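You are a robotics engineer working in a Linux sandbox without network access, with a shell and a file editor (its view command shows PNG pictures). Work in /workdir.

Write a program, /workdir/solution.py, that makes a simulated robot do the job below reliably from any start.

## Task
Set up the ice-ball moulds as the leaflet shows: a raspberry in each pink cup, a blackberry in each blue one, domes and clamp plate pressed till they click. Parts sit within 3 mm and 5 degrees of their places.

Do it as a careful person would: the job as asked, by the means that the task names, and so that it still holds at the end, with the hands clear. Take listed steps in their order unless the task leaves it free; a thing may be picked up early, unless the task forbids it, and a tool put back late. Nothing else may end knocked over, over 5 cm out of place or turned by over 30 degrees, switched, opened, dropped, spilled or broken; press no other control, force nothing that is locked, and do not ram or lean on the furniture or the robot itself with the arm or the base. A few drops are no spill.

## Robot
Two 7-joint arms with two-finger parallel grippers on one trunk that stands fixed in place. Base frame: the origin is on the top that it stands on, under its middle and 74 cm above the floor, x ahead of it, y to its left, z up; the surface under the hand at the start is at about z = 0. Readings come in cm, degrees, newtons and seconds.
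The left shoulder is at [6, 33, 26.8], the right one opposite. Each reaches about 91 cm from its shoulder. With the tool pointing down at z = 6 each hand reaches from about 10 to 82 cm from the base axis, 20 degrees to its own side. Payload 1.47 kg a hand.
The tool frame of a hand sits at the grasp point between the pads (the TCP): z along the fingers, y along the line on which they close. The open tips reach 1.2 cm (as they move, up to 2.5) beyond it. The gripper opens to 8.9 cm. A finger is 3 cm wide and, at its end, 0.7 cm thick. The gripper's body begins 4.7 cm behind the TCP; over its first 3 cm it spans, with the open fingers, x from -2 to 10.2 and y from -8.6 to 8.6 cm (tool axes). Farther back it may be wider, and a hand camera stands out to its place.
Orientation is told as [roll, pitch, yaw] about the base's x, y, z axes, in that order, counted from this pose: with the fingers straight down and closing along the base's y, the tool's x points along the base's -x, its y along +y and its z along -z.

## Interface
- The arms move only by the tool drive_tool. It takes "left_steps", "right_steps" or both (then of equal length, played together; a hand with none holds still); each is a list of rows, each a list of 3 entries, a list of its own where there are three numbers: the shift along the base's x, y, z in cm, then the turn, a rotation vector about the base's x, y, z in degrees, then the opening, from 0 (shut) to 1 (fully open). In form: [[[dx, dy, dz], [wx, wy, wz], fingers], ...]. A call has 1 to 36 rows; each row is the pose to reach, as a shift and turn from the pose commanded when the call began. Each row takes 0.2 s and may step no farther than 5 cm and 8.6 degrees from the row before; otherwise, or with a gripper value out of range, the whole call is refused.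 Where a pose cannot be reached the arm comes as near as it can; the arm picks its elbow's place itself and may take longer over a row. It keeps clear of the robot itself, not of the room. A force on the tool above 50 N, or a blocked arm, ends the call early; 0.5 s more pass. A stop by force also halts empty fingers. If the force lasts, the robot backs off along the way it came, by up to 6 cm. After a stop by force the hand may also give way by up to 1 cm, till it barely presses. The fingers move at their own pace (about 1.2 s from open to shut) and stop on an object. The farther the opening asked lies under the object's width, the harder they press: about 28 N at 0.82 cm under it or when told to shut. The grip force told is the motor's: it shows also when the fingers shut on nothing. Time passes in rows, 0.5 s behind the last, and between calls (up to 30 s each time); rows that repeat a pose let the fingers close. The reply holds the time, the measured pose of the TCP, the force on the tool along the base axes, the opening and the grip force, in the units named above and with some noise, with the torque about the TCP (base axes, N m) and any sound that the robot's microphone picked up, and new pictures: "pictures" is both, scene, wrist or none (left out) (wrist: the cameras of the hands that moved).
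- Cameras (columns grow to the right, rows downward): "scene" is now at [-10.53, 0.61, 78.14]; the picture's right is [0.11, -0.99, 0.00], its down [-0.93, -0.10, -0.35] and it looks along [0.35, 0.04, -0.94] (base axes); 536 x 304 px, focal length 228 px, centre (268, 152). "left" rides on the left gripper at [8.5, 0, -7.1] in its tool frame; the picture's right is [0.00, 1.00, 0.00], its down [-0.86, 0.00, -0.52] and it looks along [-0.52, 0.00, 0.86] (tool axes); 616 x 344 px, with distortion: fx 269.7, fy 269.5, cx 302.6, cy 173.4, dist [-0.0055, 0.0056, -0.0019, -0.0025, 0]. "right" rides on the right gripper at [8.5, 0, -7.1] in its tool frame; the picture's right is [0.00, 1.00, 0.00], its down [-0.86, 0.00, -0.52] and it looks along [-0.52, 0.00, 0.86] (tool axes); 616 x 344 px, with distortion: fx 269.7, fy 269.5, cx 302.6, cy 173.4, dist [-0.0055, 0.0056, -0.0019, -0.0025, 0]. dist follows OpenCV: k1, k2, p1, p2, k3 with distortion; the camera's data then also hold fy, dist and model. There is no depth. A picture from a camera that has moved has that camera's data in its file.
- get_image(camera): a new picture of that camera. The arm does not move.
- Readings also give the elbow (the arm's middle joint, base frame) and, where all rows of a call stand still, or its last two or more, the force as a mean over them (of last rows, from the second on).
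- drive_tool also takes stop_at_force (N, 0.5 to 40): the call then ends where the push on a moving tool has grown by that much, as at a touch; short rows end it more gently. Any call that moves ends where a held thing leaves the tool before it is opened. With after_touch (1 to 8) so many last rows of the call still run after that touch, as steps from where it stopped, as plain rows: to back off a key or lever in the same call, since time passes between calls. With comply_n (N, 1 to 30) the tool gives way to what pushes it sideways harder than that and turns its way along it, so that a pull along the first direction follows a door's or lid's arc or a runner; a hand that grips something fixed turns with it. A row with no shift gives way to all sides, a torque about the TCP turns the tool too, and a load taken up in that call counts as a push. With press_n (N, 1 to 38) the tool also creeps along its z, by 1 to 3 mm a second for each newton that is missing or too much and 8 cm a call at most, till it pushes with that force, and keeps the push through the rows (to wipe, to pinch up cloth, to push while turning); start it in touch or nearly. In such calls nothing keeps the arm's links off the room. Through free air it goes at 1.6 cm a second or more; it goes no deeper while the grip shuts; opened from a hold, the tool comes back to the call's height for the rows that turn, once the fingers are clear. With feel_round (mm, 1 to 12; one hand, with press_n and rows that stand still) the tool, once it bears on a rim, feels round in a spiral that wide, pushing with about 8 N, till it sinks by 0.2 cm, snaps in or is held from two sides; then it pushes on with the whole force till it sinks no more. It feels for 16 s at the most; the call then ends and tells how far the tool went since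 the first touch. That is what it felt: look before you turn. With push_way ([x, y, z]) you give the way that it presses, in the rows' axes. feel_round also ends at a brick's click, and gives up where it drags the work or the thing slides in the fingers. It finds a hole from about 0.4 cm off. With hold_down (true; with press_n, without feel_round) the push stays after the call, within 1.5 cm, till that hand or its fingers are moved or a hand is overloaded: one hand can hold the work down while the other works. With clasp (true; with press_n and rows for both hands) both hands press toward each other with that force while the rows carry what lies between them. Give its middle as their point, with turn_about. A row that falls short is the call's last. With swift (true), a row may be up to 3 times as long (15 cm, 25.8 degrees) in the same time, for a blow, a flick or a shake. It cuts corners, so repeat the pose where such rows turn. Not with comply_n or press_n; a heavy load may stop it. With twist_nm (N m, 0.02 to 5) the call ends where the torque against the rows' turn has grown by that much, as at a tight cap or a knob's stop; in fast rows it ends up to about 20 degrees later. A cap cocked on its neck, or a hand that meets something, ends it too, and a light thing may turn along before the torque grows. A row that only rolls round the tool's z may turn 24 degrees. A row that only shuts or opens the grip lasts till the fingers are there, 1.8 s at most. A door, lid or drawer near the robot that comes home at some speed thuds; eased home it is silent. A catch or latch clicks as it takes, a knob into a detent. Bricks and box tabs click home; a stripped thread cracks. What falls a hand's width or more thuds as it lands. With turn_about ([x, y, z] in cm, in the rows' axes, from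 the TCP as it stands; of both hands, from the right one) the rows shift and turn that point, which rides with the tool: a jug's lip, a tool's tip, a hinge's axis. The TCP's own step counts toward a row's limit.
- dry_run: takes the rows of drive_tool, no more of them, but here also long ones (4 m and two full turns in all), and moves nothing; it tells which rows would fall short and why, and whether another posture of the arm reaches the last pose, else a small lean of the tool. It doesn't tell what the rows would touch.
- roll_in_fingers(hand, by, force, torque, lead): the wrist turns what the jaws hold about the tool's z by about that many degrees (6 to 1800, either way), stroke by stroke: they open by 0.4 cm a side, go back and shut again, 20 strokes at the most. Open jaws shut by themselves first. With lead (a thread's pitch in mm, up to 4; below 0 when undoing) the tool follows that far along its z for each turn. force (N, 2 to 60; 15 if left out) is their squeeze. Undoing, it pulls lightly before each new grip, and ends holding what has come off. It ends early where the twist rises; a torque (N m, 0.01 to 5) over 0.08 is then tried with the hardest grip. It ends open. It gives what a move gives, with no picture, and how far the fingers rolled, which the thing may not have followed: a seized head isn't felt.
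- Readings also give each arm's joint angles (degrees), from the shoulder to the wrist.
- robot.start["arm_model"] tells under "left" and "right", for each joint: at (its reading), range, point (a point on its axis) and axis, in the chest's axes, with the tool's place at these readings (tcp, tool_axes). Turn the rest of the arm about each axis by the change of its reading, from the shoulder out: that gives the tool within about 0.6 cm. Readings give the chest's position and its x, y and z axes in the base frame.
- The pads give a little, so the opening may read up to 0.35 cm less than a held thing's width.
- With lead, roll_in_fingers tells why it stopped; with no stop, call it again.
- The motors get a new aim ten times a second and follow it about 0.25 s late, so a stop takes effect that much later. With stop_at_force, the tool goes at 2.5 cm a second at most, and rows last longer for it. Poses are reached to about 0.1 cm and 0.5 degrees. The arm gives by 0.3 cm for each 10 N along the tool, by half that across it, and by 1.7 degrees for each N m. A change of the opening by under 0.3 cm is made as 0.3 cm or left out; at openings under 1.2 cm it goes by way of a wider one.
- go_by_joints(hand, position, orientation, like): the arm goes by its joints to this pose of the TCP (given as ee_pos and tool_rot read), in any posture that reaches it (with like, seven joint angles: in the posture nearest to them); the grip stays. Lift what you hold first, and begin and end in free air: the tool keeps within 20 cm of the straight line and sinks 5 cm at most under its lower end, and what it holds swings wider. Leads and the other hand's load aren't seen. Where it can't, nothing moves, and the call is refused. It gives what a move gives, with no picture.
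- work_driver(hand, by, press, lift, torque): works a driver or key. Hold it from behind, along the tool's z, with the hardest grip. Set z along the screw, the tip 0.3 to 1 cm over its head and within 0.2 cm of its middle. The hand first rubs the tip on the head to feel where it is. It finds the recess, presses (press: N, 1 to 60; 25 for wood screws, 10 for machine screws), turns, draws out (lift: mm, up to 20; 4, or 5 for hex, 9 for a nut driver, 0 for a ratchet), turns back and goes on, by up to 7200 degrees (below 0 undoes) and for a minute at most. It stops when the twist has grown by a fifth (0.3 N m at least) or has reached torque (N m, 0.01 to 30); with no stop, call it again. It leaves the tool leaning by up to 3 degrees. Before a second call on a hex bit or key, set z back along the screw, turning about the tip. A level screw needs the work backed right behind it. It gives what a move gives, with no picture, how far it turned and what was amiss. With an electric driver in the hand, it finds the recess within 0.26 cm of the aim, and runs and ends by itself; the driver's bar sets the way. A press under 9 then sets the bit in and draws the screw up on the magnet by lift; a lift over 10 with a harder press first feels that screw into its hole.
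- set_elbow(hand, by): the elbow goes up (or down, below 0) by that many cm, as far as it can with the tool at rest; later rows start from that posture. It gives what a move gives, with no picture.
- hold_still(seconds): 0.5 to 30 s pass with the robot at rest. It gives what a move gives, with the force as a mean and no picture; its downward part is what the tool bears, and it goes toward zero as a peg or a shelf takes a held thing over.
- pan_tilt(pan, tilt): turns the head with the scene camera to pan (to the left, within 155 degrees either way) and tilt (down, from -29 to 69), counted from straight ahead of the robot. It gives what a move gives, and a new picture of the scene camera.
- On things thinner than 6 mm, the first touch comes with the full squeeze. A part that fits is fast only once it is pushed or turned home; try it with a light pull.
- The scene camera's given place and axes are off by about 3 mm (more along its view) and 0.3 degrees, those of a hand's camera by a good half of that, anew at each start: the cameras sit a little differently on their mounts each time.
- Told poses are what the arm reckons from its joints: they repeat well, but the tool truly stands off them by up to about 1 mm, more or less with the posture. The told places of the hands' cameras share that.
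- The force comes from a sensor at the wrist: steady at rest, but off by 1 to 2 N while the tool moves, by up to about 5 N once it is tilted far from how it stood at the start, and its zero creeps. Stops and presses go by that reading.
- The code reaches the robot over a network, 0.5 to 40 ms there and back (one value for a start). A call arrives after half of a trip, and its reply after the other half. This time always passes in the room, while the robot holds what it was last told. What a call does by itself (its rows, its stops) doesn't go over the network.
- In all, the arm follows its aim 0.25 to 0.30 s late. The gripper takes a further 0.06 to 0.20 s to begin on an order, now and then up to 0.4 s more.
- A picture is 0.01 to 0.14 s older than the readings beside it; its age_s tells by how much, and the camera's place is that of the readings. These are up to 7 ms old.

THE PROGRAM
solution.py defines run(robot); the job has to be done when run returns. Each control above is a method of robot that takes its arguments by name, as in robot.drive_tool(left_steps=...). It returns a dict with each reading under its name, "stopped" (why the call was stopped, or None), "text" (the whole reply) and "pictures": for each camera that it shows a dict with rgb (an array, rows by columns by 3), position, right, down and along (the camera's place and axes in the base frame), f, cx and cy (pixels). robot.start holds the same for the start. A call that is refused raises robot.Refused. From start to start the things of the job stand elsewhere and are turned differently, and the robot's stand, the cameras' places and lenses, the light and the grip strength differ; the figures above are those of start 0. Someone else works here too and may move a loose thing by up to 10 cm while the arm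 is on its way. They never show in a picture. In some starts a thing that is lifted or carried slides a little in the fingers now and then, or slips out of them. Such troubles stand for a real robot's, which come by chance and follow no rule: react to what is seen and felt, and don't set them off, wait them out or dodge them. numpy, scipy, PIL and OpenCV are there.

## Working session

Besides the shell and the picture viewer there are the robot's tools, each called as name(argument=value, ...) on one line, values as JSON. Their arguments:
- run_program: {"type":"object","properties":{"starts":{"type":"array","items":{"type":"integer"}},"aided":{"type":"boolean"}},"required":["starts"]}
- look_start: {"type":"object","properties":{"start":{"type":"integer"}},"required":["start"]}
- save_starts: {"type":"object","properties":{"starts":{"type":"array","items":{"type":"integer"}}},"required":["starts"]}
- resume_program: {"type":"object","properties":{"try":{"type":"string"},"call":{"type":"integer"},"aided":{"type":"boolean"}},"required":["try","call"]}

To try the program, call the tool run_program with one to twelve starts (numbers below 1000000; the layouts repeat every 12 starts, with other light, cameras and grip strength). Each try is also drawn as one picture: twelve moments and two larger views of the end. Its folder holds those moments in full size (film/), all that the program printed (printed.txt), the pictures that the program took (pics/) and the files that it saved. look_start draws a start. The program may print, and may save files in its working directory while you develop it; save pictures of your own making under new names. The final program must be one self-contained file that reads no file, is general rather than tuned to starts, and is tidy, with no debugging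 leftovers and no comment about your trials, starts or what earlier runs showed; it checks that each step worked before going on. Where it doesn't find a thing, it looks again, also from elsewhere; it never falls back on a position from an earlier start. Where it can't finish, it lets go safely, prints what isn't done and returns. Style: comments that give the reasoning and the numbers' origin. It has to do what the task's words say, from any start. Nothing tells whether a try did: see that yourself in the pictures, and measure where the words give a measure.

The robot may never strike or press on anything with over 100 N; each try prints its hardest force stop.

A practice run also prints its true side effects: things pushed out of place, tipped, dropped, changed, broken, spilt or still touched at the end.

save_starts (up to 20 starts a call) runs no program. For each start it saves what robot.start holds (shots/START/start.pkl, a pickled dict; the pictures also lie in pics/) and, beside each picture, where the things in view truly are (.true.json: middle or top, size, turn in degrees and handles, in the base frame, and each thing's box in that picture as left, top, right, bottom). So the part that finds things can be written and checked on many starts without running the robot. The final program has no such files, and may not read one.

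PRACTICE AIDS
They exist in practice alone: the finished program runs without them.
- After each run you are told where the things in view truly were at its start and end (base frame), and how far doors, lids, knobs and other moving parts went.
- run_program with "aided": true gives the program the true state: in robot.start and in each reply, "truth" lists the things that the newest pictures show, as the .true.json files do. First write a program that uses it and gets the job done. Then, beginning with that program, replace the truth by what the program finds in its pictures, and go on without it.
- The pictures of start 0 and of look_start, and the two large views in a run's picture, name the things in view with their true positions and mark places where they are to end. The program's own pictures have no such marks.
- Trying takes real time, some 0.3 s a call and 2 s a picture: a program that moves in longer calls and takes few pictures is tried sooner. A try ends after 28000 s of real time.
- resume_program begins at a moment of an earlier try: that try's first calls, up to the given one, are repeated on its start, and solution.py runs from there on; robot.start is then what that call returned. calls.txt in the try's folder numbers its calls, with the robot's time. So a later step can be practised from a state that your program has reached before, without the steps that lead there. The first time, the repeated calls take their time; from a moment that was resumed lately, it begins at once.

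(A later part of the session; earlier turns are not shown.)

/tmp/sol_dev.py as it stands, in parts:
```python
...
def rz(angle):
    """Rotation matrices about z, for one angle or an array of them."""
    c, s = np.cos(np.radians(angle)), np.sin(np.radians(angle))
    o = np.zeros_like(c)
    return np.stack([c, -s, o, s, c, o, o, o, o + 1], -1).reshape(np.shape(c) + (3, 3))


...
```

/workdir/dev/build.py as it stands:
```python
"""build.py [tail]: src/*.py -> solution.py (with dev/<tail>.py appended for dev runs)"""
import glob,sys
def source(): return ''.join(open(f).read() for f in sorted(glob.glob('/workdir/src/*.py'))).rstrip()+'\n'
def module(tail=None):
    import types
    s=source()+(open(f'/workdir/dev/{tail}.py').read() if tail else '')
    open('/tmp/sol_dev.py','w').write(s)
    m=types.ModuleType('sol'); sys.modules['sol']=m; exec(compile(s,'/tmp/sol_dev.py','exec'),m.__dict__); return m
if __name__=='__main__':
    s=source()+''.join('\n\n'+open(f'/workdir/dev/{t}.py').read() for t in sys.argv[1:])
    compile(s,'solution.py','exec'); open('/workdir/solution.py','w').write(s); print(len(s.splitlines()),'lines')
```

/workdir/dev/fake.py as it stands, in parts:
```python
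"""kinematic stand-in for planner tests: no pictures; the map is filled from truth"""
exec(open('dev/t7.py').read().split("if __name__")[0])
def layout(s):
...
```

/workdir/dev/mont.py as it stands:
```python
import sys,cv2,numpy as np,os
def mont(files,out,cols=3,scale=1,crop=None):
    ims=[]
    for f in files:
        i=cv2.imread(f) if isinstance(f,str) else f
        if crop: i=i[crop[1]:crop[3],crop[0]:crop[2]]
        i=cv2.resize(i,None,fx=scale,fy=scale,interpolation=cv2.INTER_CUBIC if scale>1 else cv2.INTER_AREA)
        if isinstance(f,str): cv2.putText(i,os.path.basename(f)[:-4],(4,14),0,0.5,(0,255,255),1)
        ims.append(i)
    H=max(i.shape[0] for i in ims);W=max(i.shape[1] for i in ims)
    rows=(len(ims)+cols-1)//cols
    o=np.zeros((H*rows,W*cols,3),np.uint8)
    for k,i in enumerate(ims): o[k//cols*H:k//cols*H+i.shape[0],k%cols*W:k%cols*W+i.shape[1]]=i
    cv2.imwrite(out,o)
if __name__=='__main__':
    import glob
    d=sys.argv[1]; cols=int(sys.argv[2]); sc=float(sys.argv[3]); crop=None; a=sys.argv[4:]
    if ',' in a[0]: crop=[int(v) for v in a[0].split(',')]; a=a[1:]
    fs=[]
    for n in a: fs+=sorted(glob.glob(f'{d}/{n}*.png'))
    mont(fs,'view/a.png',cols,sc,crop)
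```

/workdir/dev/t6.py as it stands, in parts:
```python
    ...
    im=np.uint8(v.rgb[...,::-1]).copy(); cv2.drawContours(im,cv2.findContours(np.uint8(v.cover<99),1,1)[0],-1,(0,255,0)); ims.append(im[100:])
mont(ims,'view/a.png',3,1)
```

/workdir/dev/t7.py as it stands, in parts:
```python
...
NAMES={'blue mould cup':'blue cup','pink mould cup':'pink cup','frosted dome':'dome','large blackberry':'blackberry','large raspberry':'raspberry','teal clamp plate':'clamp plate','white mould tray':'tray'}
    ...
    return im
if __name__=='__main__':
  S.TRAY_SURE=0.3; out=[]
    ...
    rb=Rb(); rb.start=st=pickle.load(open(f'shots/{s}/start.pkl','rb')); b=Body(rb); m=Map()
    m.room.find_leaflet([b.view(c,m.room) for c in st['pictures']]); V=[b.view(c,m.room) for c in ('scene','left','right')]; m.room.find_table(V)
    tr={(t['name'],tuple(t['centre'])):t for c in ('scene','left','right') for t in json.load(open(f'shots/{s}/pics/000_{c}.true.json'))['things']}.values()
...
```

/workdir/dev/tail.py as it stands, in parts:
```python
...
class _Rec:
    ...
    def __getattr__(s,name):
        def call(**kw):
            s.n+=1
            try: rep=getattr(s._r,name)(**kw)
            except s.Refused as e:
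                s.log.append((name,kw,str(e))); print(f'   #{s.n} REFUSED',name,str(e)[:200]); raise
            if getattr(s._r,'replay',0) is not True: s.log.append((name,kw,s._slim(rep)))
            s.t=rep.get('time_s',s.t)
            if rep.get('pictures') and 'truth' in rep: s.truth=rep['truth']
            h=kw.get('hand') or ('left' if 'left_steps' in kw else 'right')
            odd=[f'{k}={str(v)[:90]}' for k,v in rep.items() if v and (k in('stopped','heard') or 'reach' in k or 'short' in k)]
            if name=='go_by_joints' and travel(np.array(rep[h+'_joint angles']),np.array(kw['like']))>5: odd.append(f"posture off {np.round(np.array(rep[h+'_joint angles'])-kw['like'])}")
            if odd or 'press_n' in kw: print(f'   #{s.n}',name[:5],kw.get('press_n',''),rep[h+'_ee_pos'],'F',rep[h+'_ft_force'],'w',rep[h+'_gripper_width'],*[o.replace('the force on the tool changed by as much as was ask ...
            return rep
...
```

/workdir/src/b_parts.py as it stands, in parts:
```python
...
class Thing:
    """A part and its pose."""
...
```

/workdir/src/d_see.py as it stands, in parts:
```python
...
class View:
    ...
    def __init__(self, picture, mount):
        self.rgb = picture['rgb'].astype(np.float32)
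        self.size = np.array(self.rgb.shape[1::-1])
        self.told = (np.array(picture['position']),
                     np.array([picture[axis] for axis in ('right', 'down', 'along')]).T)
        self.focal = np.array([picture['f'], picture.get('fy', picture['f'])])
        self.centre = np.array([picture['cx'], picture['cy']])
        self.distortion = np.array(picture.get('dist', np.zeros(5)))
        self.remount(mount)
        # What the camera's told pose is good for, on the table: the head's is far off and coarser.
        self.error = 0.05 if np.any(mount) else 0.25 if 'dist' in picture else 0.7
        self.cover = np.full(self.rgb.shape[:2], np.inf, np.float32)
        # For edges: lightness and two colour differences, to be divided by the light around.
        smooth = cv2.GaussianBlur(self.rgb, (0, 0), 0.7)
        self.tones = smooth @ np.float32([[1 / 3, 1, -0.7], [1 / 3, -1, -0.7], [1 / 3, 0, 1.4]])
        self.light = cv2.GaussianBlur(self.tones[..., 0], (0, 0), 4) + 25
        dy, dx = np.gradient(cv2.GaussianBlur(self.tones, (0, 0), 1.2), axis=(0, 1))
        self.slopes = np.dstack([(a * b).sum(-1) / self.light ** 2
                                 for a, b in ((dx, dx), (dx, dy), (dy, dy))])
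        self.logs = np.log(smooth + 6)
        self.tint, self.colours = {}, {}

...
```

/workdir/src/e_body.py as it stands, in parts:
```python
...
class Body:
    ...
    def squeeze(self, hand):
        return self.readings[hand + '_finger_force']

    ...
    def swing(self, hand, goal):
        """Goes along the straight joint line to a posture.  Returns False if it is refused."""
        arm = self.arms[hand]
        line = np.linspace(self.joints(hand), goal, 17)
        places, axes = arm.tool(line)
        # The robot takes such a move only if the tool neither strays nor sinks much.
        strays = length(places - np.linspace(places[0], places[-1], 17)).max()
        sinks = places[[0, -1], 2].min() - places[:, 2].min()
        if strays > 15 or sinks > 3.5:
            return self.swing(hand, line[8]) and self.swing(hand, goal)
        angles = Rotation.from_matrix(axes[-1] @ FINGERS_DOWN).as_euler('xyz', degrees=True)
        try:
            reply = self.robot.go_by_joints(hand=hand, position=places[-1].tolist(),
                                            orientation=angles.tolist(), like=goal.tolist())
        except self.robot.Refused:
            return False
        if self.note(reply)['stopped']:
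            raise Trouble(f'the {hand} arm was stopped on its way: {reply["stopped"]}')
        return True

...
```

```bash
cd /workdir; cat > dev/logs.py <<'E'
exec(open('dev/t7.py').read().split("if __name__")[0])
def load(run):
    L=pickle.load(open(f'/workdir/runs/{run}/log.pkl','rb')); return L
def full(rep):
    rep=dict(rep); rep['pictures']={c:dict(p,rgb=cv2.imdecode(p['rgb'],1)) for c,p in rep.get('pictures',{}).items()}; return rep
def hand_of(kw): return kw.get('hand') or ('left' if 'left_steps' in kw else 'right')
def show(L,a,b):
    for n in range(a,b+1):
        name,kw,r=L[n]
        if isinstance(r,str): print(n,name,'REFUSED',r); continue
        h=hand_of(kw); rows=kw.get(h+'_steps')
        print(n,name[:5],h[0],f"t{r.get('time_s',0):.1f}",(f'rows {len(rows)} d{np.round(rows[-1][0],2)} ask {rows[-1][2]*8.88:.2f}' if rows else ''),{k:v for k,v in kw.items() if k not in(h+'_steps','hand','like','position','orientation')},'->',r.get(h+'_ee_pos'),'F',r.get(h+'_ft_force'),'w',r.get(h+'_gripper_width'),r.get(h+'_finger_force'),r.get('heard',''),(r.get('stopped') or '')[:70])
def pics(L,ns,cols=3,scale=1,crop=None):
    ims=[]
    for n in ns:
        for c,p in L[n][2].get('pictures',{}).items():
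            im=np.ascontiguousarray(cv2.imdecode(p['rgb'],1)[...,::-1])
            if crop: im=np.ascontiguousarray(im[crop[1]:crop[3],crop[0]:crop[2]])
            cv2.putText(im,f'{n}{c[0]}',(4,14),0,0.5,(0,255,255),1); ims.append(im)
    mont(ims,'view/a.png',cols,scale)
def truth_things(rep):
    return [(t,Thing(NAMES[t['name']],np.r_[t['centre'][:2],t['centre'][2]-t['size'][2]/2],rz(t['yaw']))) for t in rep.get('truth',[]) if t['name'] in NAMES]
if __name__=='__main__' and len(sys.argv)>2:
    L=load(sys.argv[1])
    if sys.argv[2]=='show': show(L,int(sys.argv[3]),int(sys.argv[4]))
    if sys.argv[2]=='pics': pics(L,[int(a) for a in sys.argv[5:]],int(sys.argv[3]),float(sys.argv[4]))
E
python3 dev/logs.py 010_start2 show 114 138; python3 - <<'E'
import sys; sys.argv=['x']; exec(open('/workdir/dev/logs.py').read())
L=load('010_start2'); print(L[123][2]['text']); print(L[133][2]['text']); pics(L,[115,118,127,130,140,177,180],3,1.4,(130,60,480,344))
E
```

```text
114 go_by l t195.4  {} -> [34.38, 41.14, 13.12] F [-0.3, -0.1, -0.2] w 3.72 0.2  
115 drive l t196.2 rows 1 d[0. 0. 0.] ask 3.70 {'pictures': 'wrist'} -> [34.41, 41.09, 13.16] F [-0.2, -0.2, -0.2] w 3.72 0.0  
116 drive l t197.2 rows 1 d[-0.07  0.19 -0.01] ask 3.70 {} -> [34.34, 41.34, 13.12] F [-0.4, 0.1, -0.4] w 3.72 0.1  
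117 drive l t201.7 rows 20 d[-2.4  -0.71 -9.27] ask 3.70 {'stop_at_force': 4.0} -> [31.95, 40.56, 3.81] F [-0.3, -0.3, -0.3] w 3.72 0.1  
118 drive l t202.5 rows 1 d[0. 0. 0.] ask 3.70 {'pictures': 'wrist'} -> [31.98, 40.57, 3.85] F [-0.2, -0.2, -0.2] w 3.72 0.0  
119 drive l t204.3 rows 4 d[0. 0. 0.] ask 2.10 {} -> [31.98, 40.57, 3.85] F [-0.2, -0.4, -0.3] w 2.13 0.0  
120 drive l t205.5 rows 2 d[0. 0. 0.] ask 2.70 {} -> [31.98, 40.57, 3.84] F [-0.2, -0.2, -0.1] w 2.73 0.2  
121 drive l t207.2 rows 4 d[0. 0. 0.] ask 2.02 {} -> [31.97, 40.57, 3.84] F [-0.2, -0.1, -0.3] w 2.07 1.0  
122 drive l t208.4 rows 2 d[0. 0. 0.] ask 2.62 {} -> [31.97, 40.57, 3.83] F [0.0, 0.0, -0.2] w 2.55 0.1  
123 drive l t210.7 rows 4 d[0. 0. 0.] ask 1.94 {} -> [31.96, 40.65, 3.9] F [-0.5, 0.2, 0.1] w 1.71 20.4  
124 drive l t211.6 rows 7 d[2.38 0.69 9.22] ask 1.94 {} -> [32.74, 40.83, 6.94] F [-0.4, 0.0, -0.7] w 1.92 0.0  stopped in row 3 (left hand): the held thing left the tool; the comman
125 drive l t213.4 rows 1 d[0. 0. 0.] ask 3.70 {} -> [32.73, 40.83, 6.91] F [-0.4, 0.0, -0.2] w 3.72 0.1  
126 go_by l t215.0  {} -> [32.07, 46.72, 13.2] F [-0.3, -0.1, -0.6] w 3.72 0.0  
127 drive l t215.8 rows 1 d[0. 0. 0.] ask 3.70 {'pictures': 'wrist'} -> [32.06, 46.68, 13.17] F [-0.7, -0.1, -0.2] w 3.72 0.0  
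128 drive l t216.8 rows 1 d[-0.01  0.12 -0.02] ask 3.70 {} -> [32.08, 46.79, 13.17] F [-0.2, 0.0, -0.5] w 3.72 0.1  
129 drive l t221.3 rows 20 d[-2.18 -1.24 -9.32] ask 3.70 {'stop_at_force': 4.0} -> [29.94, 45.55, 3.85] F [0.0, -0.1, -0.1] w 3.72 0.1  
130 drive l t222.1 rows 1 d[0. 0. 0.] ask 3.70 {'pictures': 'wrist'} -> [29.94, 45.56, 3.86] F [-0.3, -0.2, 0.0] w 3.72 0.1  
131 drive l t223.9 rows 4 d[0. 0. 0.] ask 2.10 {} -> [29.94, 45.56, 3.86] F [-0.1, -0.2, 0.1] w 2.16 0.8  
132 drive l t225.1 rows 2 d[0. 0. 0.] ask 2.70 {} -> [29.94, 45.56, 3.85] F [-0.1, 0.0, -0.1] w 2.76 0.1  
133 drive l t227.1 rows 4 d[0. 0. 0.] ask 2.02 {} -> [29.94, 45.56, 3.84] F [-0.4, -0.2, -0.2] w 2.28 1.5  stopped in row 4 (left hand): the held thing left the tool; the comman
134 drive l t228.3 rows 2 d[0. 0. 0.] ask 2.62 {} -> [29.94, 45.56, 3.83] F [-0.1, 0.0, -0.1] w 2.64 0.2  
135 drive l t229.8 rows 4 d[0. 0. 0.] ask 1.94 {} -> [29.94, 45.56, 3.83] F [-0.2, -0.1, 0.0] w 1.95 0.3  
136 drive l t231.0 rows 2 d[0. 0. 0.] ask 2.54 {} -> [29.94, 45.56, 3.83] F [-0.1, 0.0, -0.3] w 2.55 0.1  
137 drive l t232.8 rows 4 d[0. 0. 0.] ask 1.86 {} -> [29.94, 45.56, 3.82] F [-0.1, -0.3, -0.2] w 1.92 0.8  
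138 drive l t234.7 rows 7 d[2.14 1.23 9.35] ask 1.86 {} -> [32.06, 46.82, 13.27] F [-0.4, -0.1, -0.4] w 1.92 1.3  
time_s: 210.7
left_ee_pos: [31.96, 40.65, 3.9]
left_tool_rot: [-0.1, -15.0, -165.1]
left_ft_force: [-0.5, 0.2, 0.1]
left_mean force: [-0.32, -0.1, -0.16]
left_moment: [-0.03, -0.07, 0.01]
left_gripper_width: 1.71
left_finger_force: 20.4
left_joint angles: [-14.3, -3.8, -1.9, 156.0, -0.9, 42.8, -0.6]
left_elbow: [9.2, 34.0, 56.4]
right_ee_pos: [21.21, -65.39, 38.94]
right_tool_rot: [0.0, 0.0, 115.1]
right_ft_force: [0.1, 0.1, 0.3]
right_mean force: [0.04, 0.01, 0.28]
right_moment: [-0.01, 0.01, 0.01]
right_gripper_width: 8.88
right_finger_force: 0.0
right_joint angles: [-64.3, -21.9, -0.4, 112.1, -0.2, 89.9, 0.3]
right_elbow: [3.31, -27.5, 55.91]
left joints allow a turn about the tool's z of: [170.0, -170.0]
chest position: [0.01, -0.01, 26.8]
chest axes: [[1.0, 0.0, 0.0], [0.0, 1.0, 0.0], [0.0, 0.0, 1.0]]
head pan, tilt: [0.0, 66.0]
time_s: 227.1
left_ee_pos: [29.94, 45.56, 3.84]
left_tool_rot: [0.0, -14.9, -150.0]
left_ft_force: [-0.4, -0.2, -0.2]
left_mean force: [-0.2, -0.07, -0.14]
left_moment: [0.04, -0.06, 0.01]
left_gripper_width: 2.28
left_finger_force: 1.5
left_joint angles: [18.9, -5.6, -48.0, 156.2, -5.5, 42.7, 6.1]
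left_elbow: [7.8, 36.48, 56.29]
right_ee_pos: [21.21, -65.39, 38.94]
right_tool_rot: [0.0, 0.0, 115.1]
right_ft_force: [0.0, 0.1, 0.4]
right_mean force: [-0.01, -0.03, 0.36]
right_moment: [-0.01, -0.01, 0.01]
right_gripper_width: 8.88
right_finger_force: 0.0
right_joint angles: [-64.2, -21.9, -0.4, 112.1, -0.2, 89.9, 0.3]
right_elbow: [3.31, -27.5, 55.91]
left joints allow a turn about the tool's z of: [220.0, -170.0]
chest position: [0.01, -0.01, 26.8]
chest axes: [[1.0, 0.0, 0.0], [0.0, 1.0, 0.0], [0.0, 0.0, 1.0]]
head pan, tilt: [0.0, 66.0]
stopped in row 4 (left hand): the held thing left the tool; the commanded pose is now the measured one
```

View /workdir/view/a.png

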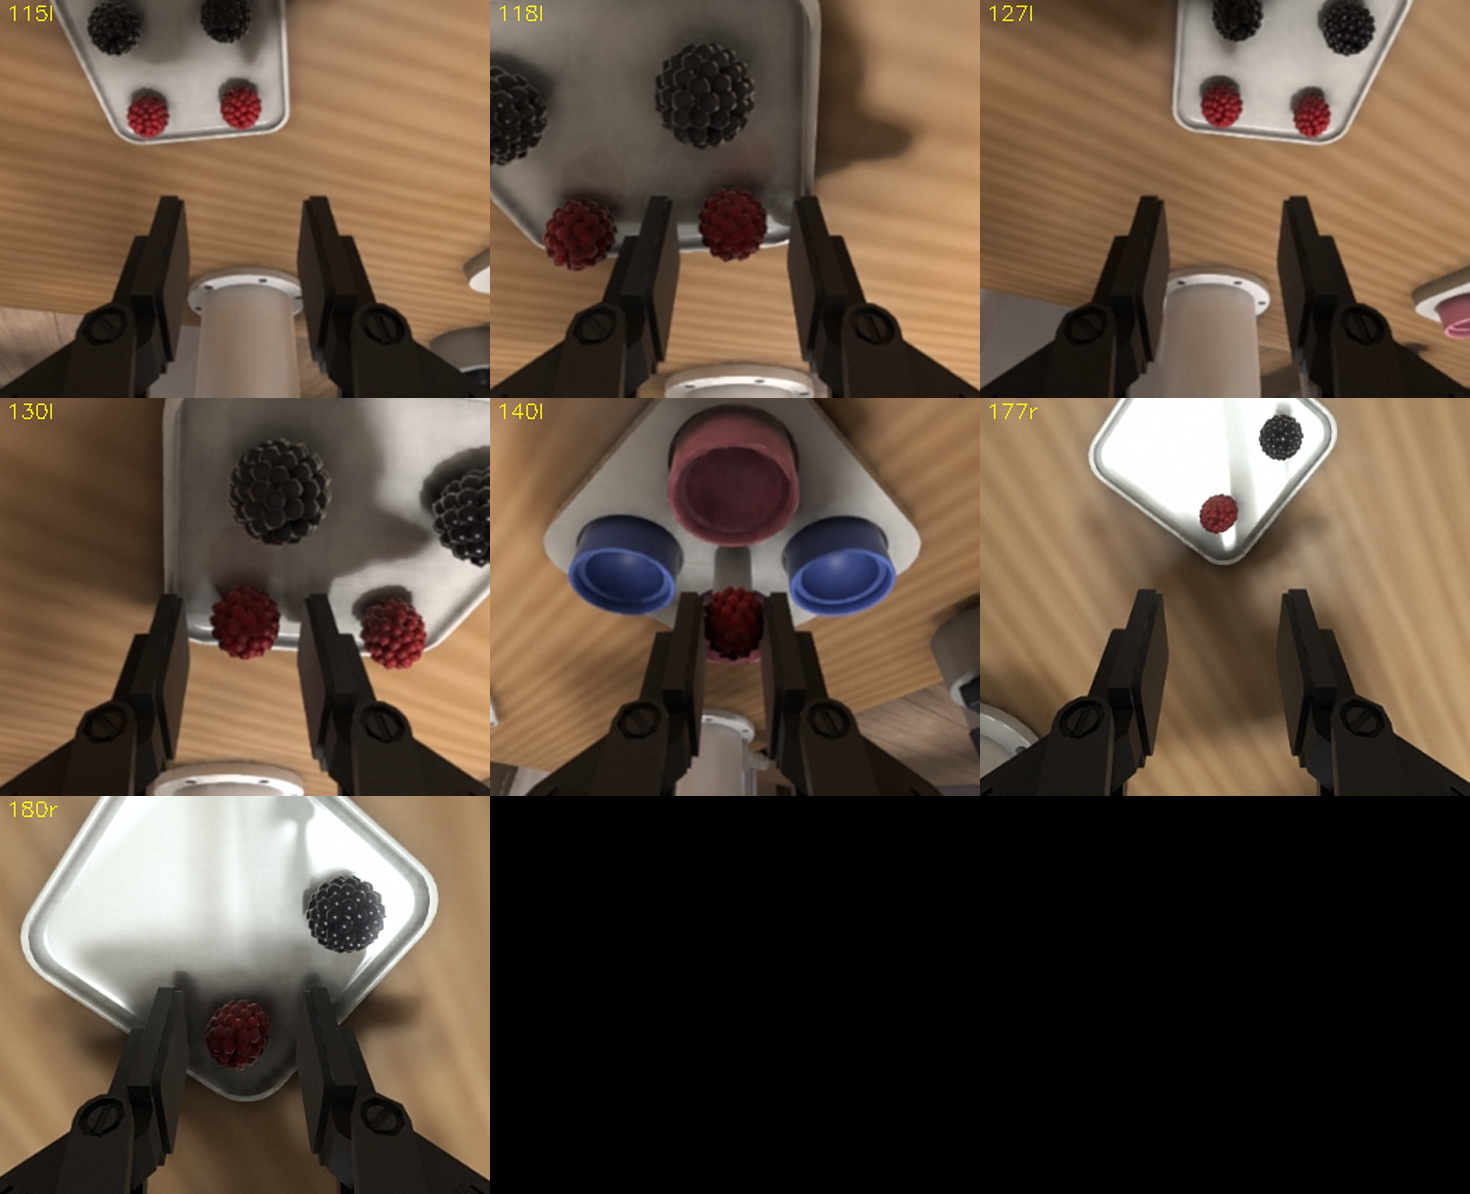

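```bash
cd /workdir; cat > solution.py <<'E'
import numpy as np
def run(robot):
    def g(w,n=1,tag=''):
        r=robot.drive_tool(left_steps=[[[0,0,0],[0,0,0],w/8.88]]*n)
        print(f"  {tag}ask {w:.2f} n{n} t{r['time_s']:.1f} w {r['left_gripper_width']} F {r['left_finger_force']} {(r['stopped'] or '')[:60]}"); return r
    for w in (2.15,2.1,2.06,2.02,2.02,2.02,1.98,1.98,1.98,1.94,1.94,1.94,1.94,1.9,1.9,1.86,1.82):
        print('cycle',w)
        g(3.0); g(w); g(w); g(w,3)
E
```

```text
(no output)
```

resume_program(try="010_start2", call=118, aided=true)

```text
start 2: the program ran to its end; ended at 271 s after 68 calls; force stops 0; side effects: im berry2 is still touched; picture: runs/011_start2/film.png
truly, at the start (base frame, cm): white mould tray middle [23.9, 5.4, 3.5], turned -96.0 degrees; pink mould cup middle [17.5, 21.4, 1.8], turned 161.0 degrees; large raspberry middle [29.7, 45.4, 1.6], turned -68.0 degrees; pink mould cup middle [36.4, 30.9, 1.8], turned -80.0 degrees; large raspberry middle [31.6, 40.6, 1.6], turned -18.0 degrees; blue mould cup middle [20.7, 42.2, 1.8], turned -20.0 degrees; large blackberry middle [36.4, 42.5, 1.6], turned 32.0 degrees; blue mould cup middle [42.3, 17.8, 1.8], turned -123.0 degrees; large blackberry middle [34.5, 47.3, 1.6], turned 82.0 degrees; frosted dome middle [27.7, -8.9, 2.3], turned -86.0 degrees; frosted dome middle [29.6, -23.5, 2.3], turned 72.0 degrees; frosted dome middle [40.6, -20.1, 2.3], turned -94.0 degrees; frosted dome middle [38.9, -4.0, 2.3], turned -178.0 degrees; teal clamp plate middle [34.3, -39.7, 1.7], turned 116.0 degrees; leaflet middle [61.8, 14.8, 13.3], turned -102.0 degrees; square berry dish middle [33.0, 43.9, 0.5], turned -68.0 degrees
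truly, at the end (base frame, cm): white mould tray middle [23.9, 5.4, 3.5], turned -96.0 degrees; pink mould cup middle [20.0, 10.2, 2.2], turned -10.0 degrees; large raspberry middle [29.7, 45.4, 1.6], turned -68.0 degrees; pink mould cup middle [27.7, 0.8, 2.2], turned -130.0 degrees; large raspberry middle [31.6, 40.6, 1.6], turned -12.0 degrees; blue mould cup middle [19.2, 1.6, 2.2], turned 169.0 degrees; large blackberry middle [36.4, 42.5, 1.6], turned 32.0 degrees; blue mould cup middle [28.7, 9.2, 2.2], turned -70.0 degrees; large blackberry middle [34.5, 47.3, 1.6], turned 82.0 degrees; frosted dome middle [27.7, -8.9, 2.3], turned -86.0 degrees; frosted dome middle [29.6, -23.5, 2.3], turned 72.0 degrees; frosted dome middle [40.6, -20.1, 2.3], turned -94.0 degrees; frosted dome middle [38.9, -4.0, 2.3], turned -178.0 degrees; teal clamp plate middle [34.3, -39.7, 1.7], turned 116.0 degrees; square berry dish middle [33.0, 43.9, 0.5], turned -68.0 degrees; leaflet middle [61.8, 14.8, 13.3], turned -102.0 degrees
5 n1 t204.4 w 2.13 F 0.0 
  ask 2.15 n1 t205.2 w 2.13 F 0.0 
  ask 2.15 n3 t206.3 w 2.13 F 0.1 
cycle 2.1
  ask 3.00 n1 t207.4 w 3.03 F 0.1 
  ask 2.10 n1 t208.4 w 2.13 F 0.0 
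  ask 2.10 n1 t209.2 w 2.13 F 0.1 
  ask 2.10 n3 t210.3 w 2.13 F 0.0 
cycle 2.06
  ask 3.00 n1 t211.4 w 3.03 F 0.0 
  ask 2.06 n1 t212.8 w 2.07 F 1.2 
  ask 2.06 n1 t213.6 w 2.07 F 1.2 
  ask 2.06 n3 t214.7 w 2.07 F 1.6 
cycle 2.02
  ask 3.00 n1 t215.9 w 2.97 F 0.1 
  ask 2.02 n1 t216.8 w 2.07 F 1.8 
  ask 2.02 n1 t217.6 w 2.07 F 1.9 
  ask 2.02 n3 t218.7 w 2.07 F 1.6 
cycle 2.02
  ask 3.00 n1 t219.9 w 3.03 F 0.1 
  ask 2.02 n1 t220.8 w 2.07 F 0.8 
  ask 2.02 n1 t221.6 w 2.07 F 1.2 
  ask 2.02 n3 t222.7 w 2.07 F 0.8 
cycle 2.02
  ask 3.00 n1 t223.9 w 2.97 F 0.0 
  ask 2.02 n1 t225.0 w 2.07 F 1.2 
  ask 2.02 n1 t225.8 w 2.07 F 2.4 
  ask 2.02 n3 t226.9 w 2.07 F 1.7 
cycle 1.98
  ask 3.00 n1 t227.9 w 3.03 F 0.1 
  ask 1.98 n1 t229.2 w 2.04 F 1.3 
  ask 1.98 n1 t230.0 w 2.04 F 2.3 
  ask 1.98 n3 t231.1 w 2.04 F 2.0 
cycle 1.98
  ask 3.00 n1 t232.1 w 3.0 F 0.0 
  ask 1.98 n1 t233.0 w 2.07 F 0.8 
  ask 1.98 n1 t233.8 w 2.07 F 1.6 
  ask 1.98 n3 t234.9 w 2.07 F 1.0 
cycle 1.98
  ask 3.00 n1 t235.9 w 3.03 F 0.0 
  ask 1.98 n1 t237.0 w 2.04 F 2.1 
  ask 1.98 n1 t237.8 w 2.04 F 2.3 
  ask 1.98 n3 t238.9 w 2.04 F 2.7 
cycle 1.94
  ask 3.00 n1 t240.1 w 3.0 F 0.1 
  ask 1.94 n1 t241.2 w 2.04 F 1.8 
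  ask 1.94 n1 t242.0 w 2.04 F 2.2 
  ask 1.94 n3 t243.1 w 2.04 F 2.3 
cycle 1.94
  ask 3.00 n1 t244.1 w 3.0 F 0.1 
  ask 1.94 n1 t245.2 w 2.04 F 2.5 
  ask 1.94 n1 t246.0 w 2.04 F 2.5 
  ask 1.94 n3 t247.1 w 2.04 F 2.5 
cycle 1.94
  ask 3.00 n1 t248.1 w 3.0 F 0.0 
  ask 1.94 n1 t249.2 w 2.04 F 2.5 
  ask 1.94 n1 t250.0 w 2.04 F 3.0 
  ask 1.94 n3 t251.1 w 2.04 F 2.9 
cycle 1.94
  ask 3.00 n1 t252.1 w 3.0 F 0.0 
  ask 1.94 n1 t253.2 w 2.04 F 2.9 
  ask 1.94 n1 t254.0 w 2.04 F 2.9 
  ask 1.94 n3 t255.2 w 2.04 F 3.0 
cycle 1.9
  ask 3.00 n1 t256.3 w 3.0 F 0.1 
  ask 1.90 n1 t257.2 w 2.04 F 2.7 
  ask 1.90 n1 t258.0 w 2.04 F 3.0 
  ask 1.90 n3 t259.1 w 2.04 F 2.3 
cycle 1.9
  ask 3.00 n1 t260.3 w 3.0 F 0.1 
  ask 1.90 n1 t261.4 w 2.04 F 2.3 
  ask 1.90 n1 t262.2 w 2.04 F 2.7 
  ask 1.90 n3 t263.4 w 2.04 F 2.5 
cycle 1.86
  ask 3.00 n1 t264.3 w 3.0 F 0.1 
  ask 1.86 n1 t265.5 w 2.04 F 2.8 
  ask 1.86 n1 t266.2 w 2.04 F 2.5 
  ask 1.86 n3 t267.4 w 2.04 F 2.6 
cycle 1.82
  ask 3.00 n1 t268.3 w 3.0 F 0.1 
  ask 1.82 n1 t269.5 w 2.01 F 3.9 
  ask 1.82 n1 t270.2 w 2.01 F 4.5 
  ask 1.82 n3 t271.4 w 2.01 F 3.9
```

```bash
cd /workdir; cat > solution.py <<'E'
import numpy as np
def run(robot):
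    T=[robot.start['time_s']]
    def g(w,n=1,tag=''):
        r=robot.drive_tool(left_steps=[[[0,0,0],[0,0,0],w/8.88]]*n)
        s=f"{w:.2f}x{n}: {r['time_s']-T[0]:.1f}s {r['left_gripper_width']} {r['left_finger_force']} {(r['stopped'] or '')[:60]}"; T[0]=r['time_s']; return s
    for k in range(8):
        print(g(3.7,1),'|',g(2.1,4),'|',g(2.7,2),'|',g(2.02,4),'|',g(2.62,2),'|',g(1.94,4))
E
```

```text
(no output)
```

resume_program(try="010_start2", call=118, aided=true)

```text
start 2: the program ran to its end; ended at 271 s after 48 calls; force stops 0; side effects: im berry2 is still touched; picture: runs/012_start2/film.png
truly, at the start (base frame, cm): white mould tray middle [23.9, 5.4, 3.5], turned -96.0 degrees; pink mould cup middle [17.5, 21.4, 1.8], turned 161.0 degrees; large raspberry middle [29.7, 45.4, 1.6], turned -68.0 degrees; pink mould cup middle [36.4, 30.9, 1.8], turned -80.0 degrees; large raspberry middle [31.6, 40.6, 1.6], turned -18.0 degrees; blue mould cup middle [20.7, 42.2, 1.8], turned -20.0 degrees; large blackberry middle [36.4, 42.5, 1.6], turned 32.0 degrees; blue mould cup middle [42.3, 17.8, 1.8], turned -123.0 degrees; large blackberry middle [34.5, 47.3, 1.6], turned 82.0 degrees; frosted dome middle [27.7, -8.9, 2.3], turned -86.0 degrees; frosted dome middle [29.6, -23.5, 2.3], turned 72.0 degrees; frosted dome middle [40.6, -20.1, 2.3], turned -94.0 degrees; frosted dome middle [38.9, -4.0, 2.3], turned -178.0 degrees; teal clamp plate middle [34.3, -39.7, 1.7], turned 116.0 degrees; leaflet middle [61.8, 14.8, 13.3], turned -102.0 degrees; square berry dish middle [33.0, 43.9, 0.5], turned -68.0 degrees
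truly, at the end (base frame, cm): white mould tray middle [23.9, 5.4, 3.5], turned -96.0 degrees; pink mould cup middle [20.0, 10.2, 2.2], turned -10.0 degrees; large raspberry middle [29.7, 45.4, 1.6], turned -68.0 degrees; pink mould cup middle [27.7, 0.8, 2.2], turned -130.0 degrees; large raspberry middle [31.7, 40.6, 1.6], turned -14.0 degrees; blue mould cup middle [19.2, 1.6, 2.2], turned 169.0 degrees; large blackberry middle [36.4, 42.5, 1.6], turned 32.0 degrees; blue mould cup middle [28.7, 9.2, 2.2], turned -70.0 degrees; large blackberry middle [34.5, 47.3, 1.6], turned 82.0 degrees; frosted dome middle [27.7, -8.9, 2.3], turned -86.0 degrees; frosted dome middle [29.6, -23.5, 2.3], turned 72.0 degrees; frosted dome middle [40.6, -20.1, 2.3], turned -94.0 degrees; frosted dome middle [38.9, -4.0, 2.3], turned -178.0 degrees; teal clamp plate middle [34.3, -39.7, 1.7], turned 116.0 degrees; square berry dish middle [33.0, 43.9, 0.5], turned -68.0 degrees; leaflet middle [61.8, 14.8, 13.3], turned -102.0 degrees
3.70x1: 0.8s 3.72 0.0  | 2.10x4: 1.5s 2.13 0.1  | 2.70x2: 1.2s 2.73 0.0  | 2.02x4: 1.5s 2.07 1.3  | 2.62x2: 1.2s 2.55 0.0  | 1.94x4: 1.7s 2.04 2.5 stopped in row 4 (left hand): the held thing left the tool; 
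3.70x1: 1.0s 3.72 0.1  | 2.10x4: 1.7s 2.13 0.0  | 2.70x2: 1.2s 2.73 0.0  | 2.02x4: 1.5s 2.07 0.7  | 2.62x2: 1.2s 2.64 0.1  | 1.94x4: 1.7s 2.04 1.9 
3.70x1: 1.2s 3.72 0.1  | 2.10x4: 1.7s 2.13 0.0  | 2.70x2: 1.2s 2.73 0.0  | 2.02x4: 1.5s 2.07 1.3  | 2.62x2: 1.2s 2.67 0.1  | 1.94x4: 2.2s 2.04 3.0 
3.70x1: 1.1s 3.69 0.1  | 2.10x4: 1.8s 2.07 0.2  | 2.70x2: 1.2s 2.67 0.0  | 2.02x4: 1.5s 2.04 1.3  | 2.62x2: 1.2s 2.64 0.1  | 1.94x4: 1.5s 2.04 2.3 
3.70x1: 1.2s 3.72 0.1  | 2.10x4: 1.7s 2.13 0.0  | 2.70x2: 1.2s 2.73 0.1  | 2.02x4: 1.5s 2.07 0.7  | 2.62x2: 1.2s 2.64 0.0  | 1.94x4: 1.5s 2.04 1.9 
3.70x1: 1.2s 3.72 0.0  | 2.10x4: 1.7s 2.13 0.0  | 2.70x2: 1.6s 2.73 0.1  | 2.02x4: 1.5s 2.07 0.8  | 2.62x2: 1.6s 2.64 0.1  | 1.94x4: 1.5s 2.04 2.1 
3.70x1: 1.4s 3.72 0.0  | 2.10x4: 1.7s 2.13 0.0  | 2.70x2: 1.4s 2.73 0.1  | 2.02x4: 1.5s 2.07 1.3  | 2.62x2: 1.2s 2.64 0.1  | 1.94x4: 1.5s 2.04 2.1 
3.70x1: 1.2s 3.72 0.0  | 2.10x4: 1.7s 2.13 0.0  | 2.70x2: 1.2s 2.73 0.1  | 2.02x4: 1.5s 2.04 0.2  | 2.62x2: 1.2s 2.64 0.0  | 1.94x4: 1.7s 2.04 2.4
```

```bash
cd /workdir; grep -c held runs/011_start2/printed.txt; cat > solution.py <<'E'
import numpy as np
def run(robot):
    T=[robot.start['time_s']]
    def g(w,n=1):
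        r=robot.drive_tool(left_steps=[[[0,0,0],[0,0,0],w/8.88]]*n)
        dt=r['time_s']-T[0]; T[0]=r['time_s']; return round(dt,1),r['left_gripper_width'],r['left_finger_force'],(r['stopped'] or '')[:45]
    ask=1.92
    for k in range(160):
        o,n=[(3.7,1),(3.7,4),(2.6,4),(2.6,1)][k%4]
        a=g(o,2); b=g(ask,n); c=g(ask,2)
        odd=b[3] or c[3] or b[2]>5 or c[2]>5 or b[2]<1.2 or c[2]<1.2
        print(k,o,n,f'{ask:.2f}',a[:2],b,c,'<<<<<' if odd else '')
        if c[2]<1.2 and not(b[3] or c[3]): ask-=0.05
E
```

```text
0
```

resume_program(try="010_start2", call=118, aided=true)

```text
start 2: the program ran to its end; ended at 793 s after 480 calls; force stops 0; side effects: im berry2 broken; im berry2 is still touched; picture: runs/013_start2/film.png
truly, at the start (base frame, cm): white mould tray middle [23.9, 5.4, 3.5], turned -96.0 degrees; pink mould cup middle [17.5, 21.4, 1.8], turned 161.0 degrees; large raspberry middle [29.7, 45.4, 1.6], turned -68.0 degrees; pink mould cup middle [36.4, 30.9, 1.8], turned -80.0 degrees; large raspberry middle [31.6, 40.6, 1.6], turned -18.0 degrees; blue mould cup middle [20.7, 42.2, 1.8], turned -20.0 degrees; large blackberry middle [36.4, 42.5, 1.6], turned 32.0 degrees; blue mould cup middle [42.3, 17.8, 1.8], turned -123.0 degrees; large blackberry middle [34.5, 47.3, 1.6], turned 82.0 degrees; frosted dome middle [27.7, -8.9, 2.3], turned -86.0 degrees; frosted dome middle [29.6, -23.5, 2.3], turned 72.0 degrees; frosted dome middle [40.6, -20.1, 2.3], turned -94.0 degrees; frosted dome middle [38.9, -4.0, 2.3], turned -178.0 degrees; teal clamp plate middle [34.3, -39.7, 1.7], turned 116.0 degrees; leaflet middle [61.8, 14.8, 13.3], turned -102.0 degrees; square berry dish middle [33.0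, 43.9, 0.5], turned -68.0 degrees
truly, at the end (base frame, cm): white mould tray middle [23.9, 5.4, 3.5], turned -96.0 degrees; pink mould cup middle [20.0, 10.2, 2.2], turned -10.0 degrees; large raspberry middle [29.7, 45.4, 1.6], turned -68.0 degrees; pink mould cup middle [27.7, 0.8, 2.2], turned -130.0 degrees; large raspberry middle [31.8, 40.6, 1.6], turned -7.0 degrees; blue mould cup middle [19.2, 1.6, 2.2], turned 169.0 degrees; large blackberry middle [36.4, 42.5, 1.6], turned 32.0 degrees; blue mould cup middle [28.7, 9.2, 2.2], turned -70.0 degrees; large blackberry middle [34.5, 47.3, 1.6], turned 82.0 degrees; frosted dome middle [27.7, -8.9, 2.3], turned -86.0 degrees; frosted dome middle [29.6, -23.5, 2.3], turned 72.0 degrees; frosted dome middle [40.6, -20.1, 2.3], turned -94.0 degrees; frosted dome middle [38.9, -4.0, 2.3], turned -178.0 degrees; teal clamp plate middle [34.3, -39.7, 1.7], turned 116.0 degrees; square berry dish middle [33.0, 43.9, 0.5], turned -68.0 degrees; leaflet middle [61.8, 14.8, 13.3], turned -102.0 degrees
 3.72) (1.2, 1.77, 2.8, '') (0.9, 1.77, 2.9, '') 
125 3.7 4 1.67 (1.4, 3.72) (1.8, 1.77, 3.2, '') (0.9, 1.77, 2.8, '') 
126 2.6 4 1.67 (1.3, 2.64) (1.6, 1.77, 2.8, '') (1.0, 1.77, 2.9, '') 
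127 2.6 1 1.67 (1.1, 2.64) (1.0, 1.77, 3.2, '') (0.9, 1.77, 2.6, '') 
128 3.7 1 1.67 (1.4, 3.72) (1.1, 1.77, 3.2, '') (1.0, 1.77, 2.3, '') 
129 3.7 4 1.67 (1.3, 3.72) (1.8, 1.77, 2.7, '') (0.9, 1.77, 2.9, '') 
130 2.6 4 1.67 (1.4, 2.64) (1.5, 1.77, 3.0, '') (1.0, 1.77, 2.5, '') 
131 2.6 1 1.67 (1.3, 2.64) (1.2, 1.77, 2.8, '') (0.9, 1.77, 2.5, '') 
132 3.7 1 1.67 (1.4, 3.72) (1.1, 1.77, 2.1, '') (1.0, 1.77, 2.4, '') 
133 3.7 4 1.67 (1.3, 3.72) (1.8, 1.77, 2.6, '') (0.9, 1.77, 2.7, '') 
134 2.6 4 1.67 (1.2, 2.64) (1.7, 1.77, 2.4, '') (1.0, 1.77, 2.2, '') 
135 2.6 1 1.67 (1.1, 2.64) (1.0, 1.77, 3.0, '') (0.9, 1.77, 2.4, '') 
136 3.7 1 1.67 (1.4, 3.72) (1.3, 1.77, 2.6, '') (1.0, 1.77, 2.5, '') 
137 3.7 4 1.67 (1.3, 3.72) (1.8, 1.77, 3.3, '') (0.9, 1.77, 2.9, '') 
138 2.6 4 1.67 (1.2, 2.64) (1.7, 1.77, 2.8, '') (1.0, 1.77, 2.6, '') 
139 2.6 1 1.67 (1.3, 2.64) (1.0, 1.77, 2.9, '') (0.9, 1.77, 2.6, '') 
140 3.7 1 1.67 (1.4, 3.72) (1.1, 1.77, 3.4, '') (1.0, 1.77, 2.6, '') 
141 3.7 4 1.67 (1.5, 3.72) (1.8, 1.77, 2.5, '') (1.0, 1.77, 2.6, '') 
142 2.6 4 1.67 (1.1, 2.64) (1.5, 1.77, 3.5, '') (1.0, 1.77, 2.7, '') 
143 2.6 1 1.67 (1.2, 2.64) (1.1, 1.77, 2.7, '') (1.0, 1.77, 2.7, '') 
144 3.7 1 1.67 (1.3, 3.72) (1.2, 1.77, 2.6, '') (0.9, 1.77, 2.5, '') 
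145 3.7 4 1.67 (1.6, 3.72) (1.7, 1.77, 2.5, '') (1.0, 1.77, 3.2, '') 
146 2.6 4 1.67 (1.3, 2.64) (1.6, 1.77, 2.9, '') (0.9, 1.77, 2.7, '') 
147 2.6 1 1.67 (1.2, 2.64) (1.3, 1.77, 3.0, '') (1.0, 1.77, 2.7, '') 
148 3.7 1 1.67 (1.3, 3.72) (1.2, 1.77, 2.3, '') (0.9, 1.77, 2.4, '') 
149 3.7 4 1.67 (1.4, 3.72) (1.7, 1.77, 2.5, '') (1.0, 1.77, 2.9, '') 
150 2.6 4 1.67 (1.3, 2.64) (1.8, 1.77, 3.3, '') (0.9, 1.77, 2.7, '') 
151 2.6 1 1.67 (1.2, 2.64) (1.1, 1.77, 2.6, '') (1.0, 1.77, 2.8, '') 
152 3.7 1 1.67 (1.5, 3.72) (1.2, 1.77, 2.7, '') (0.9, 1.77, 3.1, '') 
153 3.7 4 1.67 (1.4, 3.72) (1.9, 1.77, 2.7, '') (1.0, 1.77, 2.7, '') 
154 2.6 4 1.67 (1.3, 2.64) (1.8, 1.77, 2.7, '') (0.9, 1.77, 3.2, '') 
155 2.6 1 1.67 (1.2, 2.64) (1.1, 1.77, 3.4, '') (1.0, 1.77, 2.9, '') 
156 3.7 1 1.67 (1.5, 3.72) (1.2, 1.77, 2.8, '') (1.0, 1.77, 2.8, '') 
157 3.7 4 1.67 (1.3, 3.72) (1.7, 1.77, 2.1, '') (1.0, 1.77, 2.8, '') 
158 2.6 4 1.67 (1.4, 2.64) (1.5, 1.77, 3.2, '') (1.0, 1.77, 3.3, '') 
159 2.6 1 1.67 (1.1, 2.64) (1.0, 1.77, 2.5, '') (0.9, 1.77, 2.9, '')
```

```bash
cd /workdir; head -24 runs/013_start2/printed.txt; echo; grep -n '<<<' runs/013_start2/printed.txt
```

```text
0 3.7 1 1.92 (1.0, 3.72) (1.1, 2.04, 2.2, '') (1.0, 2.04, 2.6, '') 
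1 3.7 4 1.92 (1.3, 3.72) (1.8, 2.04, 2.5, '') (0.9, 2.04, 2.2, '') 
2 2.6 4 1.92 (1.2, 2.61) (1.5, 2.04, 2.7, '') (1.0, 2.04, 2.6, '') 
3 2.6 1 1.92 (1.5, 2.61) (1.0, 2.04, 2.3, '') (0.9, 2.04, 3.0, '') 
4 3.7 1 1.92 (1.4, 3.72) (1.1, 2.04, 2.6, '') (1.0, 2.04, 2.9, '') 
5 3.7 4 1.92 (1.3, 3.72) (1.8, 2.04, 2.5, '') (0.9, 2.04, 2.6, '') 
6 2.6 4 1.92 (1.4, 2.61) (1.5, 2.04, 2.9, '') (1.0, 2.04, 2.8, '') 
7 2.6 1 1.92 (1.5, 2.61) (1.0, 2.04, 3.2, '') (0.9, 2.04, 3.1, '') 
8 3.7 1 1.92 (1.4, 3.72) (1.1, 2.04, 2.7, '') (1.0, 2.04, 2.6, '') 
9 3.7 4 1.92 (1.5, 3.72) (1.8, 2.04, 2.8, '') (0.9, 2.04, 2.6, '') 
10 2.6 4 1.92 (1.2, 2.61) (1.5, 2.04, 3.2, '') (1.0, 2.04, 2.8, '') 
11 2.6 1 1.92 (1.3, 2.61) (1.0, 2.04, 2.9, '') (0.9, 2.04, 2.7, '') 
12 3.7 1 1.92 (1.4, 3.72) (1.1, 2.04, 2.3, '') (1.0, 2.04, 2.7, '') 
13 3.7 4 1.92 (1.3, 3.72) (1.8, 2.04, 2.7, '') (1.0, 2.04, 3.0, '') 
14 2.6 4 1.92 (1.1, 2.61) (1.8, 2.04, 2.5, '') (0.9, 2.04, 2.7, '') 
15 2.6 1 1.92 (1.1, 2.61) (1.0, 2.04, 2.4, '') (1.0, 2.04, 2.9, '') 
16 3.7 1 1.92 (1.3, 3.69) (1.2, 2.04, 2.3, '') (0.9, 2.04, 2.7, '') 
17 3.7 4 1.92 (1.4, 3.69) (1.7, 2.04, 2.7, '') (1.0, 2.04, 2.5, '') 
18 2.6 4 1.92 (1.1, 2.61) (1.8, 2.04, 3.2, '') (0.9, 2.04, 2.7, '') 
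19 2.6 1 1.92 (1.2, 2.61) (0.9, 2.04, 2.5, '') (1.0, 2.04, 2.3, '') 
20 3.7 1 1.92 (1.3, 3.69) (1.2, 2.04, 2.9, '') (0.9, 2.04, 3.1, '') 
21 3.7 4 1.92 (1.4, 3.69) (1.7, 2.04, 2.6, '') (1.0, 2.04, 2.7, '') 
22 2.6 4 1.92 (1.1, 2.61) (2.0, 2.04, 2.7, '') (0.9, 2.04, 2.8, '') 
23 2.6 1 1.92 (1.2, 2.61) (1.3, 2.01, 2.1, '') (1.0, 2.01, 2.2, '') 

34:33 3.7 4 1.92 (1.4, 3.69) (2.1, 2.19, 1.2, 'stopped in row 4 (left hand): the held thing ') (0.9, 1.95, 0.1, '') <<<<<
35:34 2.6 4 1.92 (1.2, 2.55) (1.5, 1.95, 0.0, '') (1.0, 1.95, 0.1, '') <<<<<
36:35 2.6 1 1.87 (1.1, 2.55) (1.2, 1.83, 0.0, '') (0.9, 1.83, 0.1, '') <<<<<
37:36 3.7 1 1.82 (1.6, 3.63) (1.1, 1.83, 0.1, '') (1.0, 1.83, 0.0, '') <<<<<
38:37 3.7 4 1.77 (1.3, 3.63) (1.8, 1.8, 0.9, '') (0.9, 1.8, 1.8, '') <<<<<
39:38 2.6 4 1.77 (1.2, 2.61) (1.5, 1.83, 0.1, '') (1.0, 1.83, 0.4, '') <<<<<
42:41 3.7 4 1.72 (1.3, 3.63) (1.8, 1.8, 0.2, '') (0.9, 1.8, 0.9, '') <<<<<
```

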